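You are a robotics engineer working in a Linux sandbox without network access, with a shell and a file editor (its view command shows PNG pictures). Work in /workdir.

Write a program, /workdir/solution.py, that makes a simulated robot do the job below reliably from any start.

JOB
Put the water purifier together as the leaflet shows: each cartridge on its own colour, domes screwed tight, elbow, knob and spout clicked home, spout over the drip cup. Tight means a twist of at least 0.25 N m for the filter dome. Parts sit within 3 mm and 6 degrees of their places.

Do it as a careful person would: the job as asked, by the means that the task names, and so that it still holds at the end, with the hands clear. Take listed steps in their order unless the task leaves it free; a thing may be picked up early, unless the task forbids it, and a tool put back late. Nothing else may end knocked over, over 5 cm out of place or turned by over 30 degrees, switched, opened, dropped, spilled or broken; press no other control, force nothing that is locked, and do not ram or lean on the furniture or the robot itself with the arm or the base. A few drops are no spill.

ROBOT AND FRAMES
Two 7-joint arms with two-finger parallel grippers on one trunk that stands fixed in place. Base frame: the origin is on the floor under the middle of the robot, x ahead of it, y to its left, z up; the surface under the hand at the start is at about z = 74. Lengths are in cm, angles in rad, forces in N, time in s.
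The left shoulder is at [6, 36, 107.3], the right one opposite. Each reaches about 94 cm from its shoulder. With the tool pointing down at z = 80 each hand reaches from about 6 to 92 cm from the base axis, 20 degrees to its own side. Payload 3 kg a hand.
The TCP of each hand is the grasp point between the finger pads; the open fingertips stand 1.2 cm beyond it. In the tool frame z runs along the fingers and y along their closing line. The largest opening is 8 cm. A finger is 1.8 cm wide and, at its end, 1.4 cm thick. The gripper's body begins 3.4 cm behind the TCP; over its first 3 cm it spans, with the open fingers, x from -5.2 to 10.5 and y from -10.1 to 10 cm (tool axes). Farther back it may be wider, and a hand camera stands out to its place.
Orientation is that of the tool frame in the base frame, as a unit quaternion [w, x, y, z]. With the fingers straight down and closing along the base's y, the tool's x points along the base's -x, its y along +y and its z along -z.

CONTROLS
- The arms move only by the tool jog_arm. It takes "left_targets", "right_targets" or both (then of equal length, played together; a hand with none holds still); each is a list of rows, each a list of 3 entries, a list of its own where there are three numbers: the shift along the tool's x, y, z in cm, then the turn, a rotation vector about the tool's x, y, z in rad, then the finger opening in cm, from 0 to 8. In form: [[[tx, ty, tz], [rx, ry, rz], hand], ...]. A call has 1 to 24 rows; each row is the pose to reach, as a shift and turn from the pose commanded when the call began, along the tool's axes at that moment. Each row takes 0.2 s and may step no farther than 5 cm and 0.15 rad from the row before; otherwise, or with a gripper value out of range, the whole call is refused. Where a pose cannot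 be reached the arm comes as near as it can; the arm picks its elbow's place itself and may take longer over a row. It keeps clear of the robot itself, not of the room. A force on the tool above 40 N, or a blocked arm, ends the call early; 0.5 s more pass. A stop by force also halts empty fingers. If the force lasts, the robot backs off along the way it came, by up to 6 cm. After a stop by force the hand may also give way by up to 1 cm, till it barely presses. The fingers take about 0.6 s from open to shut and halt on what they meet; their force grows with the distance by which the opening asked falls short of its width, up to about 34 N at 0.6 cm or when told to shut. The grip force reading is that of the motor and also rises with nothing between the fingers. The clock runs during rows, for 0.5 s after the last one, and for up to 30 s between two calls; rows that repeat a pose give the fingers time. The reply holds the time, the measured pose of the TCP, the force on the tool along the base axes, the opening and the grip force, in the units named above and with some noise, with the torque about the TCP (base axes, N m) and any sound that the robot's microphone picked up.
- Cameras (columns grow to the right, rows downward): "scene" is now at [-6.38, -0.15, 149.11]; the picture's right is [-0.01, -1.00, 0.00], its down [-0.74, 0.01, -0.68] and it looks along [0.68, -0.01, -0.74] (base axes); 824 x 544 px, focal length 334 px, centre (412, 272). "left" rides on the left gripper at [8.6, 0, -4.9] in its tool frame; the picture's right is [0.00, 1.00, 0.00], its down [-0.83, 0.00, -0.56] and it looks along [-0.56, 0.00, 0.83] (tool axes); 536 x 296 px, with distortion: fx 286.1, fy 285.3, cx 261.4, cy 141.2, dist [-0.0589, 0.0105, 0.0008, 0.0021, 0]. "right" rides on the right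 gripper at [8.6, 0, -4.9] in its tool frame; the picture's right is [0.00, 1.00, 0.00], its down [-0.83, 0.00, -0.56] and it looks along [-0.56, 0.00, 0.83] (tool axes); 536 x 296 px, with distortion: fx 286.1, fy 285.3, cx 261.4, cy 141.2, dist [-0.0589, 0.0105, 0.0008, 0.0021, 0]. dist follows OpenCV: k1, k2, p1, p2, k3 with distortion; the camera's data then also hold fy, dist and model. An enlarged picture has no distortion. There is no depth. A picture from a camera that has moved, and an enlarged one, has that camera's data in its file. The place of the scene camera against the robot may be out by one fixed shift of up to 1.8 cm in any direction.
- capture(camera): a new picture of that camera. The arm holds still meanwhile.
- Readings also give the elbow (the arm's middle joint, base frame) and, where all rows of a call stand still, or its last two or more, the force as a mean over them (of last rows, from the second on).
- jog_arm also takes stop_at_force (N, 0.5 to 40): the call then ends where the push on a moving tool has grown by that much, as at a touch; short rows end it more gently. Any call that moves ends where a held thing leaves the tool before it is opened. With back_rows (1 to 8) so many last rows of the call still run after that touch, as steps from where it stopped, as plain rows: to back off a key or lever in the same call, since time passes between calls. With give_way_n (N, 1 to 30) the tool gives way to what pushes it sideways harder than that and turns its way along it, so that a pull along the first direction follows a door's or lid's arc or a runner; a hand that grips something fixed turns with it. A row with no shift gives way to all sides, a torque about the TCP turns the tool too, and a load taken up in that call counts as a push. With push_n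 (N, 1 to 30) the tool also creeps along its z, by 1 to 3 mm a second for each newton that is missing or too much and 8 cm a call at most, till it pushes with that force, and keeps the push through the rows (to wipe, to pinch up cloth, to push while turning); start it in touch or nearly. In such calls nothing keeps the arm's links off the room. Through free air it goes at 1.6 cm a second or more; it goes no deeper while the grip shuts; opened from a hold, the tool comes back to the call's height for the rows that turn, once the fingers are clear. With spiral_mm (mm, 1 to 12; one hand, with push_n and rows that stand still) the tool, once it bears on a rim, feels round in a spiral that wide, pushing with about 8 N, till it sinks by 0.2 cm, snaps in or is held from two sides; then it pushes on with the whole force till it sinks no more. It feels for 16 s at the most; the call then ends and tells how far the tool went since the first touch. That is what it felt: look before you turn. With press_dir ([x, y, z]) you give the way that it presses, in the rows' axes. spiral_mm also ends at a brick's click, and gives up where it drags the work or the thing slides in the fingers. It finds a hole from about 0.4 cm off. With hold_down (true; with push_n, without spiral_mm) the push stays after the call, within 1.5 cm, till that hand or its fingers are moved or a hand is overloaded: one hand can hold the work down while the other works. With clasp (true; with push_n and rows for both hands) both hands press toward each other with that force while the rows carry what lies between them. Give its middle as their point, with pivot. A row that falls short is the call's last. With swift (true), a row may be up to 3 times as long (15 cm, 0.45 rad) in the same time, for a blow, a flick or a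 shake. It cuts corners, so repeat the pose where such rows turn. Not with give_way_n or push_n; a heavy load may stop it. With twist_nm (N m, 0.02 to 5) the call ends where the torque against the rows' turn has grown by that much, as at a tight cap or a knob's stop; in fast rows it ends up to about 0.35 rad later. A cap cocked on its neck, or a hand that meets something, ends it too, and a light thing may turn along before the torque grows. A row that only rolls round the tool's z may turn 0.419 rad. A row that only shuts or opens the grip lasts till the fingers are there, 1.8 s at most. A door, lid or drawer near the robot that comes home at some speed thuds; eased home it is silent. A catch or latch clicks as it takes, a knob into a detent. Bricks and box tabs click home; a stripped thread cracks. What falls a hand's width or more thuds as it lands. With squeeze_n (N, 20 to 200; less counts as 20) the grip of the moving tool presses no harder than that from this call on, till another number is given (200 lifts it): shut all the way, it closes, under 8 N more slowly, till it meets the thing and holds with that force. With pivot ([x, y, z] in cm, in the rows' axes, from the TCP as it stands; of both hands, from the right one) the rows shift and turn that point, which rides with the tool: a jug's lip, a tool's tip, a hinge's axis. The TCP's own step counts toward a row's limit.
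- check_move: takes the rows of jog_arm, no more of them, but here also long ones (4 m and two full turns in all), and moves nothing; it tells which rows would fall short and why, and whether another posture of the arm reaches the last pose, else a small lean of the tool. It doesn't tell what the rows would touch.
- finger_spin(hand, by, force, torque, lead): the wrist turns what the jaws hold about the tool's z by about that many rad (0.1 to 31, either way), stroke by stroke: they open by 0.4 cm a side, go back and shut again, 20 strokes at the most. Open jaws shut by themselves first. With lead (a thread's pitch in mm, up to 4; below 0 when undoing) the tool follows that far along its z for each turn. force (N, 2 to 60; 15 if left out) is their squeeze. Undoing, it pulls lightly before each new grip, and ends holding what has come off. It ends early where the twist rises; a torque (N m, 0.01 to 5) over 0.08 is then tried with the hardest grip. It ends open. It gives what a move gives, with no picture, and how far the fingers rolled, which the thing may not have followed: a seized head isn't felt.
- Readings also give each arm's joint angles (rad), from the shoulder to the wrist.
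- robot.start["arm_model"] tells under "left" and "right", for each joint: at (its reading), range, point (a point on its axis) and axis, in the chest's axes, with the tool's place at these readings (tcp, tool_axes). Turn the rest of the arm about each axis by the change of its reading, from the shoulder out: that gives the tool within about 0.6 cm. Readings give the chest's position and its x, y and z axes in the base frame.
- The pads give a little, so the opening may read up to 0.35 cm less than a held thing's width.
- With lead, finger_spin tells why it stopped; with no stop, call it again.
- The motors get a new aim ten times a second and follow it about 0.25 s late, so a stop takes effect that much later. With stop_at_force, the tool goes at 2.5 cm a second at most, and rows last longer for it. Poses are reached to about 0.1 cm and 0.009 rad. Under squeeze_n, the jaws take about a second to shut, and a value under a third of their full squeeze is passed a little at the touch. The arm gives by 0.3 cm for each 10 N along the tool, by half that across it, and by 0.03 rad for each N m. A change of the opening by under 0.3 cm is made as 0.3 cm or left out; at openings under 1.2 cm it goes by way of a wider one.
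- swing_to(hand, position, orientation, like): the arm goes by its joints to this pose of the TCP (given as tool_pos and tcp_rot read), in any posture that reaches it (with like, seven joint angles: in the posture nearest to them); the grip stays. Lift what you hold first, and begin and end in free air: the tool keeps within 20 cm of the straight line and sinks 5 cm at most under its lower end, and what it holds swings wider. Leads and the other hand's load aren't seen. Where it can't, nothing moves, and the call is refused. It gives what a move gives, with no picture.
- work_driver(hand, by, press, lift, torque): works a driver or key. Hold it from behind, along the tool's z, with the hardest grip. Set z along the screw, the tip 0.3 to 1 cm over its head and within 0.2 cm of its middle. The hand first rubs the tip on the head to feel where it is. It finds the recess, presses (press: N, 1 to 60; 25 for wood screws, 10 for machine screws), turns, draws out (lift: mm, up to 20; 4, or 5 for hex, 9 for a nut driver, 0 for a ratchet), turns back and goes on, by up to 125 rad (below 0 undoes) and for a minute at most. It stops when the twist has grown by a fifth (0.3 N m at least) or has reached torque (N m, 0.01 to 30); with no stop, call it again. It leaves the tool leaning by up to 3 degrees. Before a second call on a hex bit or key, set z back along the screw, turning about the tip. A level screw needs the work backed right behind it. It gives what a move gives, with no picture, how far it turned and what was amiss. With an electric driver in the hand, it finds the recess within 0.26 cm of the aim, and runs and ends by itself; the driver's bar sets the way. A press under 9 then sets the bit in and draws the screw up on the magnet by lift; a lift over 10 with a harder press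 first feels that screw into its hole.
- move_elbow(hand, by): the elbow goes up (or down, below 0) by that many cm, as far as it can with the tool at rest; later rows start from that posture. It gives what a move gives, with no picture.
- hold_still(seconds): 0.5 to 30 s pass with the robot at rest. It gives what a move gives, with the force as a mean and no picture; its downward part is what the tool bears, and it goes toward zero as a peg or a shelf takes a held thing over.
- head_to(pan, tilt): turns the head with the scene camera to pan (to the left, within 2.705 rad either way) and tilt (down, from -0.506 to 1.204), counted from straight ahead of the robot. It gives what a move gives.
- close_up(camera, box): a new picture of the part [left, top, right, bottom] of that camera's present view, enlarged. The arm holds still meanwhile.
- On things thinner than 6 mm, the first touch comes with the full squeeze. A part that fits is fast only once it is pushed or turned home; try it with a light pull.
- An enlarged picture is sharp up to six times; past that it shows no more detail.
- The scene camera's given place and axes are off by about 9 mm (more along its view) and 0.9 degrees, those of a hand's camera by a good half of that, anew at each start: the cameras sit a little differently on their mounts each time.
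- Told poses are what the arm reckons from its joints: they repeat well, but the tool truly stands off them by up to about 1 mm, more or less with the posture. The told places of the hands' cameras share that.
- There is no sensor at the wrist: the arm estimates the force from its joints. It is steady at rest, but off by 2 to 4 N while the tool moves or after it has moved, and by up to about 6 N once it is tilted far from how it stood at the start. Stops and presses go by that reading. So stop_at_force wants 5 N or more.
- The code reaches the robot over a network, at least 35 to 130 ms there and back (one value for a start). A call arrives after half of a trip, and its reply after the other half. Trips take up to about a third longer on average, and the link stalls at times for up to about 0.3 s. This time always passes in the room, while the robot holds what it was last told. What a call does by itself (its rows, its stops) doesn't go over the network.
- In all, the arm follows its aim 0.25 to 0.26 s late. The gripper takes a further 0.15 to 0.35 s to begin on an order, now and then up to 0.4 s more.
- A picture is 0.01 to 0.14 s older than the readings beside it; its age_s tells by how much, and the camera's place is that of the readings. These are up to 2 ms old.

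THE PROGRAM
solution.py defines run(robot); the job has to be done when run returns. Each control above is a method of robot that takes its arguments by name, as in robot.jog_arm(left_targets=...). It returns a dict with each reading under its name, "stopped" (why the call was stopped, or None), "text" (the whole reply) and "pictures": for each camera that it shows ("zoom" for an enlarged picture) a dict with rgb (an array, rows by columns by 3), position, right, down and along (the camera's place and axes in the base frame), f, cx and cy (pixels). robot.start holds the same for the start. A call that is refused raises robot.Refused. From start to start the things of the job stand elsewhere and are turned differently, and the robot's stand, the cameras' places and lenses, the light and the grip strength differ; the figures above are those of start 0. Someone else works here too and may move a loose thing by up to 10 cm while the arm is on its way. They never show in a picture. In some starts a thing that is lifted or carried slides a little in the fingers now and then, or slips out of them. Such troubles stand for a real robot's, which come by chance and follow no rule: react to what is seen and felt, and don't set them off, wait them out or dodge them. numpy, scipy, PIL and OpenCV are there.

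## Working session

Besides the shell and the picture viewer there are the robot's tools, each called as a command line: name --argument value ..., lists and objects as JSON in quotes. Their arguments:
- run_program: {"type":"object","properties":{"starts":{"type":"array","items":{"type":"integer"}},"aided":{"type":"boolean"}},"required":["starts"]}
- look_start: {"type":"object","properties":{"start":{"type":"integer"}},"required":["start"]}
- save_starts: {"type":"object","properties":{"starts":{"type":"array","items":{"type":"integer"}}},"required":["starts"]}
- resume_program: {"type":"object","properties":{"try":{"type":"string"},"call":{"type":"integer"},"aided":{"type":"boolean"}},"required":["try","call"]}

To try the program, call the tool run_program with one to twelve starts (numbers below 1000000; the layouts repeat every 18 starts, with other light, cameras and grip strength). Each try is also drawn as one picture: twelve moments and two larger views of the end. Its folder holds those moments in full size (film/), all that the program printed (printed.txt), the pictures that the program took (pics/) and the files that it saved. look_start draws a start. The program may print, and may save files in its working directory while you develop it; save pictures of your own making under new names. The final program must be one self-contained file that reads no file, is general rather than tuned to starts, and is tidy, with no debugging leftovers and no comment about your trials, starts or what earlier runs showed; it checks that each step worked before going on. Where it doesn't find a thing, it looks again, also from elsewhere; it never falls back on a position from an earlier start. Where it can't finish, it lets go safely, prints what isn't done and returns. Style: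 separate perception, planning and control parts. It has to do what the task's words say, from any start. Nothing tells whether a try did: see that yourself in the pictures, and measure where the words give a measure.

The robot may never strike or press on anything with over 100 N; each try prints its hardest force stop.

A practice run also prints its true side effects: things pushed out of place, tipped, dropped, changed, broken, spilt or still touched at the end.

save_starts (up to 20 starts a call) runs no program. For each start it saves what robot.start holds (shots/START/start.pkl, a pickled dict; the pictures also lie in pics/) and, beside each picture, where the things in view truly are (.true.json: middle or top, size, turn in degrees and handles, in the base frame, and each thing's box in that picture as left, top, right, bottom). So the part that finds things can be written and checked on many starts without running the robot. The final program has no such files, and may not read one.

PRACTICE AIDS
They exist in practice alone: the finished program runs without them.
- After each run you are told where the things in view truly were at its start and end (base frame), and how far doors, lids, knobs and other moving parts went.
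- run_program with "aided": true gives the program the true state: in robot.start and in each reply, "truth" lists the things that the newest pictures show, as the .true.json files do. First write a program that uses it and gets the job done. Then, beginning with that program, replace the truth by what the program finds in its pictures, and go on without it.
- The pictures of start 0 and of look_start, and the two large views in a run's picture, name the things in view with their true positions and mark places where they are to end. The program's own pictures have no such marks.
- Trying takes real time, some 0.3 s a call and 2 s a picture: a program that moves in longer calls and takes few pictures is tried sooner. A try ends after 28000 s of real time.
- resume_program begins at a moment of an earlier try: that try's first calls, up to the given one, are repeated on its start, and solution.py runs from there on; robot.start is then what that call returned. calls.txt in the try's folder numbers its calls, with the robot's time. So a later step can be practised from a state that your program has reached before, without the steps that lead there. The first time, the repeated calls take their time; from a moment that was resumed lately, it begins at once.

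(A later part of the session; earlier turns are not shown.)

```bash
cd /workdir && ls -la . src exp runs | head -120 && wc -l src/*.py
```

```text
.:
total 164
drwxr-xr-x  8 agent agent   4096 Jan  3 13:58 .
drwxr-xr-x 22 root  root    4096 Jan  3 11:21 ..
-rw-r--r--  1 agent agent    475 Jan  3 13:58 build.py
drwxr-xr-x  3 agent agent   4096 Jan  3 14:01 exp
drwxr-xr-x  2 agent agent   4096 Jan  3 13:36 pics
drwxr-xr-x 37 agent agent   4096 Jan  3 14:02 runs
drwxr-xr-x 20 agent agent   4096 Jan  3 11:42 shots
-rw-r--r--  1 agent agent 116769 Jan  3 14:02 solution.py
drwxr-xr-x  2 agent agent   4096 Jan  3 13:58 src
drwxr-xr-x  3 agent agent   4096 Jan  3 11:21 start0
-rw-r--r--  1 agent agent    600 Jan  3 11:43 survey.py

exp:
total 784
drwxr-xr-x 3 agent agent   4096 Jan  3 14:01 .
drwxr-xr-x 8 agent agent   4096 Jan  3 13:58 ..
drwxr-xr-x 2 agent agent   4096 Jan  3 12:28 __pycache__
-rw-r--r-- 1 agent agent    236 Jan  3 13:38 all6.sh
-rw-r--r-- 1 agent agent   7431 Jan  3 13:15 b_shape_old.py
-rw-r--r-- 1 agent agent   1734 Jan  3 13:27 data.py
-rw-r--r-- 1 agent agent    441 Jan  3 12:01 dev.py
-rw-r--r-- 1 agent agent    356 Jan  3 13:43 ed.py
-rw-r--r-- 1 agent agent   4929 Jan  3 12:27 ex.py
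-rw-r--r-- 1 agent agent   1008 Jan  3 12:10 fix.pkl
-rw-r--r-- 1 agent agent    822 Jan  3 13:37 g1.py
-rw-r--r-- 1 agent agent   1849 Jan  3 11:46 kin.py
-rw-r--r-- 1 agent agent   1118 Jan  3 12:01 m1.py
-rw-r--r-- 1 agent agent    463 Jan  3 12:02 m2.pkl
-rw-r--r-- 1 agent agent   1703 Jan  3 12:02 m2.py
-rw-r--r-- 1 agent agent   3058 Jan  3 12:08 m3.py
-rw-r--r-- 1 agent agent   1097 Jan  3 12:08 m4.py
-rw-r--r-- 1 agent agent   5533 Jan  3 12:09 m5.py
-rw-r--r-- 1 agent agent   2404 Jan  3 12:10 m6.py
-rw-r--r-- 1 agent agent    517 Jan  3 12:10 m7.py
-rw-r--r-- 1 agent agent   1134 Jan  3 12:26 m8.py
-rw-r--r-- 1 agent agent    518 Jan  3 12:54 m9.py
-rw-r--r-- 1 agent agent    423 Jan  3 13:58 main_survey.py
-rw-r--r-- 1 agent agent   3512 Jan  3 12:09 meas.py
-rw-r--r-- 1 agent agent    441 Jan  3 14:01 ms.py
-rw-r--r-- 1 agent agent   3025 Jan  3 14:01 p1.py
-rw-r--r-- 1 agent agent   2175 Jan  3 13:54 p2.py
-rw-r--r-- 1 agent agent    924 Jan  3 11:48 sheet.py
-rw-r--r-- 1 agent agent 486169 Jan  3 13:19 tones.pkl
-rw-r--r-- 1 agent agent    662 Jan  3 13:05 top.py
-rw-r--r-- 1 agent agent    542 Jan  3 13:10 v1.py
-rw-r--r-- 1 agent agent    581 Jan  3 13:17 v2.py
-rw-r--r-- 1 agent agent   2643 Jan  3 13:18 v3.py
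-rw-r--r-- 1 agent agent   1344 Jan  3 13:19 v4.py
-rw-r--r-- 1 agent agent    895 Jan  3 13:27 v5.py
-rw-r--r-- 1 agent agent   2455 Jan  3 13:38 v6.py
-rw-r--r-- 1 agent agent    573 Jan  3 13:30 v7.py
-rw-r--r-- 1 agent agent    547 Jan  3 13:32 v8.py
-rw-r--r-- 1 agent agent    593 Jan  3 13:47 v9.py
-rw-r--r-- 1 agent agent   6089 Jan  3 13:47 world0.pkl
-rw-r--r-- 1 agent agent   6478 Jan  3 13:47 world1.pkl
-rw-r--r-- 1 agent agent   6478 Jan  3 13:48 world10.pkl
-rw-r--r-- 1 agent agent   6478 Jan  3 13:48 world11.pkl
-rw-r--r-- 1 agent agent   6253 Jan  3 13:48 world12.pkl
-rw-r--r-- 1 agent agent   6478 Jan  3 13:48 world13.pkl
-rw-r--r-- 1 agent agent   6253 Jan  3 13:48 world14.pkl
-rw-r--r-- 1 agent agent   5864 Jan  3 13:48 world15.pkl
-rw-r--r-- 1 agent agent   6253 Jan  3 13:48 world16.pkl
-rw-r--r-- 1 agent agent   6253 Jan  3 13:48 world17.pkl
-rw-r--r-- 1 agent agent   6253 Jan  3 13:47 world2.pkl
-rw-r--r-- 1 agent agent   6253 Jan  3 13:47 world3.pkl
-rw-r--r-- 1 agent agent   6478 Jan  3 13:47 world4.pkl
-rw-r--r-- 1 agent agent   6478 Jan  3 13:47 world5.pkl
-rw-r--r-- 1 agent agent   6314 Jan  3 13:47 world6.pkl
-rw-r--r-- 1 agent agent   6028 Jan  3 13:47 world7.pkl
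-rw-r--r-- 1 agent agent   6253 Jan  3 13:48 world8.pkl
-rw-r--r-- 1 agent agent   6478 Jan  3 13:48 world9.pkl

runs:
total 148
drwxr-xr-x 37 agent agent 4096 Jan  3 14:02 .
drwxr-xr-x  8 agent agent 4096 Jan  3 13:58 ..
drwxr-xr-x  3 agent agent 4096 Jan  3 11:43 002_start1
drwxr-xr-x  4 agent agent 4096 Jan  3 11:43 003_start0
drwxr-xr-x  4 agent agent 4096 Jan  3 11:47 004_start2
drwxr-xr-x  4 agent agent 4096 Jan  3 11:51 005_start2
drwxr-xr-x  4 agent agent 4096 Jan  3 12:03 006_start12
drwxr-xr-x  4 agent agent 4096 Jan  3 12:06 007_start12
drwxr-xr-x  4 agent agent 4096 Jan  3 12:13 008_start2
drwxr-xr-x  4 agent agent 4096 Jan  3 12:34 009_start2
drwxr-xr-x  4 agent agent 4096 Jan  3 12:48 010_start2
drwxr-xr-x  4 agent agent 4096 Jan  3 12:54 011_start2
drwxr-xr-x  3 agent agent 4096 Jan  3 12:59 012_start2
drwxr-xr-x  4 agent agent 4096 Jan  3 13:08 013_start18
drwxr-xr-x  4 agent agent 4096 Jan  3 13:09 013_start19
drwxr-xr-x  4 agent agent 4096 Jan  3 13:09 013_start20
drwxr-xr-x  4 agent agent 4096 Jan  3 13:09 013_start21
drwxr-xr-x  4 agent agent 4096 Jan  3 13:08 013_start22
drwxr-xr-x  4 agent agent 4096 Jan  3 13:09 013_start23
drwxr-xr-x  4 agent agent 4096 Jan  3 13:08 013_start24
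drwxr-xr-x  4 agent agent 4096 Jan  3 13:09 013_start25
drwxr-xr-x  4 agent agent 4096 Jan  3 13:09 013_start26
drwxr-xr-x  4 agent agent 4096 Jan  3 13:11 014_start27
drwxr-xr-x  4 agent agent 4096 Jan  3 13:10 014_start28
drwxr-xr-x  4 agent agent 4096 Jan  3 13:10 014_start29
drwxr-xr-x  4 agent agent 4096 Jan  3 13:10 014_start30
drwxr-xr-x  4 agent agent 4096 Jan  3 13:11 014_start31
drwxr-xr-x  4 agent agent 4096 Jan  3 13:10 014_start32
drwxr-xr-x  4 agent agent 4096 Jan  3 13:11 014_start33
drwxr-xr-x  4 agent agent 4096 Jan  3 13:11 014_start34
drwxr-xr-x  4 agent agent 4096 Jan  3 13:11 014_start35
drwxr-xr-x  6 agent agent 4096 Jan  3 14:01 015_start37
drwxr-xr-x  6 agent agent 4096 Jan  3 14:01 015_start40
drwxr-xr-x  6 agent agent 4096 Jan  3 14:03 016_start36
drwxr-xr-x  6 agent agent 4096 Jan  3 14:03 016_start37
drwxr-xr-x  6 agent agent 4096 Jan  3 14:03 016_start38
drwxr-xr-x  6 agent agent 4096 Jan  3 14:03 016_start39

src:
total 148
drwxr-xr-x 2 agent agent  4096 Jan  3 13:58 .
drwxr-xr-x 8 agent agent  4096 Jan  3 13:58 ..
-rw-r--r-- 1 agent agent  3265 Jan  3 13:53 a_maths.py
    95 src/a_maths.py
   213 src/b_shape.py
   231 src/c_parts.py
   169 src/d_view.py
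   182 src/e_fit.py
   138 src/f_arm.py
   266 src/g_world.py
   342 src/h_plan.py
   182 src/i_rig.py
   223 src/j_sight.py
    37 src/z_dev.py
  2078 total
```

```bash
cd /workdir && cat src/a_maths.py src/b_shape.py
```

```text
import itertools
from collections import namedtuple

import cv2
import numpy as np
from scipy.spatial.transform import Rotation

# ======================================================================================
# Geometry helpers (lengths in cm, angles in rad, poses as 4 x 4 matrices)
# ======================================================================================

EX, EY, EZ = np.eye(3)
TABLE_Z = 74.0
HANDS = ("left", "right")


def norm(v):
    return np.sqrt(np.sum(np.square(v), axis=-1))


def unit(v):
    v = np.asarray(v, float)
    return v / np.maximum(norm(v), 1e-12)[..., None]


def turn(vectors):
    """Rotation matrices of rotation vectors."""
    vectors = np.array(vectors, float)
    return Rotation.from_rotvec(vectors.reshape(-1, 3)).as_matrix().reshape(vectors.shape + (3,))


def turn_vector(matrices):
    """Rotation vectors of rotation matrices."""
    matrices = np.array(matrices, float)
    return Rotation.from_matrix(matrices.reshape(-1, 3, 3)).as_rotvec().reshape(matrices.shape[:-1])


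def pose(place=(0, 0, 0), axes=np.eye(3)):
    place, axes = np.asarray(place, float), np.asarray(axes, float)
    out = np.zeros(np.broadcast_shapes(place.shape[:-1], axes.shape[:-2]) + (4, 4))
    out[..., :3, :3], out[..., :3, 3], out[..., 3, 3] = axes, place, 1.0
    return out


def spin(angle, axis=EZ):
    """Poses that only turn about an axis through the origin."""
    return pose(axes=turn(np.multiply.outer(angle, axis)))


def inverse(frame):
    back = np.swapaxes(frame[..., :3, :3], -1, -2)
    return pose(-(back @ frame[..., :3, 3:])[..., 0], back)


def apply(frame, points):
    """Points (n x 3) carried by one pose or by a stack of poses."""
    points = np.asarray(points, float)
    moved = points @ np.swapaxes(frame[..., :3, :3], -1, -2)
    return moved + (frame[..., :3, 3] if points.ndim == 1 else frame[..., None, :3, 3])


def frame_along(axis, origin=(0, 0, 0)):
    """A pose whose z runs along the axis."""
    z = unit(axis)
    x = unit(np.cross(EY if abs(z[1]) < 0.9 else EZ, z))
    return pose(origin, np.column_stack([x, np.cross(z, x), z]))


def nudged(frame, step, centre=None):
    """Poses after a shift (first three numbers) and a turn about the centre (last three)."""
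    step, centre = np.asarray(step, float), frame[..., :3, 3] if centre is None else centre
    rotation = turn(step[..., 3:])
    return pose(centre + step[..., :3] - (rotation @ centre[..., None])[..., 0], rotation) @ frame


def blend(start, end, shares):
    """Poses on the straight way between two poses."""
    shares = np.asarray(shares, float)[:, None]
    twist = turn_vector(end[:3, :3] @ start[:3, :3].T)
    return pose(start[:3, 3] + shares * (end[:3, 3] - start[:3, 3]), turn(shares * twist) @ start[:3, :3])


def unspun(frame, like):
    """The pose turned about its own z so that it comes nearest to the other."""
    twist = inverse(like) @ frame
    return frame @ spin(-np.arctan2(twist[1, 0] - twist[0, 1], twist[0, 0] + twist[1, 1]))


def angle_between(a, b):
    return np.arccos(np.clip(np.sum(unit(a) * unit(b), axis=-1), -1, 1))


def ramp(value, zero, one):
    """0 at the one bound, 1 at the other, straight in between."""
    return np.clip((value - zero) / (one - zero), 0, 1)
# ======================================================================================
# Shapes: turned solids and boxes, with what a camera sees of them
# ======================================================================================

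Solid = namedtuple("Solid", "frame half radius")      # a box; with a radius a cylinder along its z, or a ball
Template = namedtuple("Template", "points tangents colours")
EDGE_COUNT, SKIN_COUNT, HALO_COUNT = 80, 32, 24       # the points of a template, in this order
ROUND = 360                                           # the fold of a shape that is simply round
COLOURS = ("white", "black", "orange", "blue", "red", "deck", "wood", "metal", "glass", "felt", "table")


def cylinder(radius, low, high, frame=np.eye(4)):
    return Solid(frame @ pose((0, 0, (low + high) / 2)), np.array([0, 0, (high - low) / 2]), radius)


def cuboid(low, high, frame=np.eye(4)):
    low, high = np.asarray(low, float), np.asarray(high, float)
    return Solid(frame @ pose((low + high) / 2), (high - low) / 2, 0.0)


def ball(centre, radius):
    return Solid(pose(centre), np.zeros(3), radius)


def carried(frame, solids):
    return [solid._replace(frame=frame @ solid.frame) for solid in solids]


def distances(solid, points):
    """Signed distances of points from a solid."""
    if not solid.half[2]:
        return norm(points - solid.frame[:3, 3]) - solid.radius
    beyond = np.abs((points - solid.frame[:3, 3]) @ solid.frame[:3, :3]) - solid.half
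    x, y, z = beyond[..., 0], beyond[..., 1], beyond[..., 2]
    side = np.hypot(np.maximum(x, 0), np.maximum(y, 0)) + np.minimum(np.maximum(x, y), 0) - solid.radius
    return np.hypot(np.maximum(side, 0), np.maximum(z, 0)) + np.minimum(np.maximum(side, z), 0)


def hull_points(solid, spacing=2.5):
    """Points round the sides of a solid."""
    if solid.radius:
        angles = np.linspace(0, 2 * np.pi, 12 if solid.radius > 1 else 6, endpoint=False)
        around = solid.radius * np.column_stack([np.cos(angles), np.sin(angles)])
    else:
        around = solid.half[:2] * np.array([(1, 1), (1, -1), (-1, -1), (-1, 1)])
    levels = np.linspace(-solid.half[2], solid.half[2], int(2 * solid.half[2] / spacing) + 2)
    return apply(solid.frame, np.array([(x, y, z) for z in levels for x, y in around]))


def spread_over(count, total):
    return (np.arange(count) * total) // count


def evenly_seen(rows, eye, count):
    """So many of the rows, whose points lie as far apart as they can when seen from the eye, in order round it."""
    if not len(rows):
        return np.zeros((count, rows.shape[1]))
    rays = unit(rows[:, :3] - eye)
    closeness, chosen = np.full(len(rows), -1.0), []
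    for _ in range(min(count, len(rows))):
        chosen.append(closeness.argmin())
        closeness = np.maximum(closeness, rays @ rays[chosen[-1]])
    x, y, _ = ((rays[chosen] - rays[chosen].mean(0)) @ frame_along(rays.mean(0))[:3, :3]).T
    return rows[chosen][np.argsort(np.arctan2(y, x))][spread_over(count, len(chosen))]


class Shape:
    """A rigid body built of turned profiles and boxes, in its own frame."""

    def __init__(self, fold=1, blur=0.0):
        self.blur = blur                     # how far from its outline its edges may show, as on bright metal
        self.fold = fold                     # how often its looks repeat round its z
        self.cones = np.zeros((0, 11))       # origin, axis, r0, z0, r1, z1, opaque
        self.boxes = []
        self.edges = np.zeros((0, 7))        # point, tangent, whether it is sharp enough to measure by
        self.skin = np.zeros((0, 4))         # point, colour
        self.solids = []
        self.templates = {}

    def add_edges(self, points, tangents, sharp=True):
        self.edges = np.vstack([self.edges, np.column_stack([points, tangents, np.full(len(points), sharp)])])

    def add_skin(self, points, colour):
        if colour:
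            self.skin = np.vstack([self.skin, np.column_stack([points, np.full(len(points), COLOURS.index(colour))])])

    def circle(self, radius, z, frame=np.eye(4)):
        angles = np.linspace(0, 2 * np.pi, int(np.clip(radius * 20, 8, 48)), endpoint=False) + z
        outward = np.column_stack([np.cos(angles), np.sin(angles), 0 * angles])
        self.add_edges(apply(frame, radius * outward + z * EZ), np.cross(EZ, outward) @ frame[:3, :3].T)
        return self

    def lathe(self, profile, colour=None, frame=np.eye(4), soft=(), opaque=True):
        """Adds a profile of (radius, z) points; the corners listed in soft show no edge."""
        for index, (radius, z) in enumerate(profile):
            if radius > 0 and index not in soft:
                self.circle(radius, z, frame)
        for (r0, z0), (r1, z1) in zip(profile, profile[1:]):
            self.cones = np.vstack([self.cones, [*frame[:3, 3], *frame[:3, 2], r0, z0, r1, z1, opaque]])
            length = np.hypot(r1 - r0, z1 - z0)
            count = int(np.clip(3 * length * (r0 + r1), 6, 40))
            share, angles = np.linspace(0.2, 0.8, count), 2.4 * np.arange(count)
            radii = r0 + share * (r1 - r0)
            points = np.column_stack([radii * np.cos(angles), radii * np.sin(angles), z0 + share * (z1 - z0)])
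            self.add_skin(apply(frame, points), colour if length > 0.3 else None)
        return self

    def box(self, low, high, colour=None, sharp=True):
        """Adds a box that shows the edges of its top."""
        low, high = np.asarray(low, float), np.asarray(high, float)
        self.boxes.append((low, high))
        corners = np.array([(low[0], low[1], high[2]), (high[0], low[1], high[2]), high, (low[0], high[1], high[2])])
        for start, end in zip(corners, np.roll(corners, 1, 0)):
            count = max(int(norm(end - start) / 0.7), 1)
            shares = (np.arange(count)[:, None] + 0.5) / count
            self.add_edges(start + shares * (end - start), np.tile(unit(end - start), (count, 1)), sharp)
        xs, ys = (np.linspace(low[i], high[i], int((high[i] - low[i]) / 2) + 3)[1:-1] for i in (0, 1))
        self.add_skin(np.array([(x, y, high[2]) for x in xs for y in ys]), colour)
        self.solids.append(cuboid(low, high))
        return self

    def finish(self, *solids):
        """Completes the shape; the solids wrap it, for keeping clear of it."""
        self.solids += solids
        self.hull = np.vstack([hull_points(solid) for solid in self.solids])
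        self.centre = (self.hull.min(0) + self.hull.max(0)) / 2
        self.size = norm(self.hull - self.centre).max()
        return self

    def outline(self, eye):
        """The edges that show from the eye, with the limbs of the round parts."""
        edges = [self.edges]
        for cone in self.cones:
            origin, axis, (r0, z0, r1, z1) = cone[:3], cone[3:6], cone[6:10]
            if abs(z1 - z0) < 0.35:
                continue
            height = (eye - origin) @ axis
            radial = eye - origin - height * axis
            cosine = (r0 + (r1 - r0) * (height - z0) / (z1 - z0)) / max(norm(radial), 1e-6)
            if abs(cosine) > 0.95:
                continue
            count = int(np.clip(abs(z1 - z0) * norm(radial) / norm(eye - origin) / 0.2, 1, 20))
            shares = (np.arange(count)[:, None] + 0.5) / count
            for side in (-1, 1):
                out = cosine * unit(radial) + side * np.sqrt(1 - cosine ** 2) * np.cross(axis, unit(radial))
                start, end = origin + r0 * out + z0 * axis, origin + r1 * out + z1 * axis
                edges.append(np.column_stack([start + shares * (end - start),
                                              np.tile([*unit(end - start), 1], (count, 1))]))
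        edges = np.vstack(edges)
        return edges[~self.hides(edges[:, :3], eye)]

    def hides(self, points, eye, glass_too=False):
        """Which of the points the shape hides from the eye."""
        length, slack = norm(eye - points), 0.1
        rays = (eye - points) / length[:, None]
        hidden = np.zeros(len(points), bool)
        cones = self.cones[(self.cones[:, 10] > 0) | glass_too]
        with np.errstate(divide="ignore", invalid="ignore"):
            if len(cones):
                axis, (r0, z0, r1, z1) = cones[:, 3:6], cones[:, 6:10].T
                offset = points[:, None] - cones[:, :3]
                z, dz = np.einsum("psk,sk->ps", offset, axis), rays @ axis.T
                a, b = 1 - dz ** 2, np.einsum("psk,pk->ps", offset, rays) - z * dz
                c = np.einsum("psk,psk->ps", offset, offset) - z ** 2
                flat = np.abs(z1 - z0) < 1e-6
                t = (z0 - z) / dz
                reach = np.sqrt(np.maximum(a * t ** 2 + 2 * b * t + c, 0))
                hit = flat & (t > slack) & (t < length[:, None]) & ((reach - r0) * (reach - r1) < 0)
                slope = (r1 - r0) / np.where(flat, 1, z1 - z0)
                radius = r0 + slope * (z - z0)
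                a, b, c = a - (slope * dz) ** 2, b - radius * slope * dz, c - radius ** 2
                root = np.sqrt(b * b - a * c)
                for t in ((-b - root) / a, (-b + root) / a):
                    level = z + t * dz
                    hit |= ~flat & (t > slack) & (t < length[:, None]) & ((level - z0) * (level - z1) < 0)
                hidden |= hit.any(1)
            for low, high in self.boxes:
                first, second = (low - points) / rays, (high - points) / rays
                enter, leave = np.minimum(first, second).max(1), np.maximum(first, second).min(1)
                hidden |= (enter < leave) & (leave > slack) & (enter < length)
        return hidden

    def template(self, aspect):
        """Points on the edges, on the skin and just outside the shape, as seen from an aspect."""
        if aspect not in self.templates:
            rise, bearing, far = aspect // 1000 - 10, aspect // 10 % 100 - 20, aspect % 10
            rise = np.clip(rise * 0.2, -1.56, 1.56)
            bearing = bearing * 0.2 / max(np.cos(rise), 0.1)
            way = np.array([np.cos(rise) * np.cos(bearing), np.cos(rise) * np.sin(bearing), np.sin(rise)])
            eye = self.centre + way * max(np.exp(0.6 * far), 1.5 * self.size)
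            edges = self.outline(eye)
            skin = self.skin[~self.hides(self.skin[:, :3], eye)]
            across = unit(np.cross(edges[:, 3:6], eye - edges[:, :3])) * (0.3 + 0.03 * self.size)
            halo = np.vstack([edges[:, :3] + across, edges[:, :3] - across])
            halo = halo[~self.hides(2 * halo - eye, eye, glass_too=True)]
            edges, skin, halo = (evenly_seen(rows, eye, count)
                                 for rows, count in ((edges, EDGE_COUNT), (skin, SKIN_COUNT), (halo, HALO_COUNT)))
            nearest = norm(halo[:, None] - skin[:, :3]).argmin(1)
            self.templates[aspect] = Template(np.vstack([edges[:, :3], skin[:, :3], halo]).T.astype(np.float32),
                                              edges[:, 3:6].T.astype(np.float32),
                                              np.r_[skin[:, 3], skin[nearest, 3]].astype(int))
        return self.templates[aspect]

    def as_seen(self, poses, eye):
        """For each pose a template, and the pose that carries the template's points."""
        eyes = apply(inverse(poses), eye) - self.centre
        bearing, rise = np.arctan2(eyes[:, 1], eyes[:, 0]), np.round(np.arcsin(unit(eyes)[:, 2]) / 0.2)
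        repeats = np.round(bearing * self.fold / (2 * np.pi)) * 2 * np.pi / self.fold
        poses, bearing = poses @ spin(repeats), np.round((bearing - repeats) * np.maximum(np.cos(rise * 0.2), 0.1) / 0.2)
        far = np.clip(np.round(np.log(norm(eyes)) / 0.6), 4, 8)
        aspects, which = np.unique(((rise + 10) * 1000 + (bearing + 20) * 10 + far).astype(int), return_inverse=True)
        stacks = zip(*(self.template(int(aspect)) for aspect in aspects))
        return Template(*(np.stack(stack)[which] for stack in stacks)), poses
```

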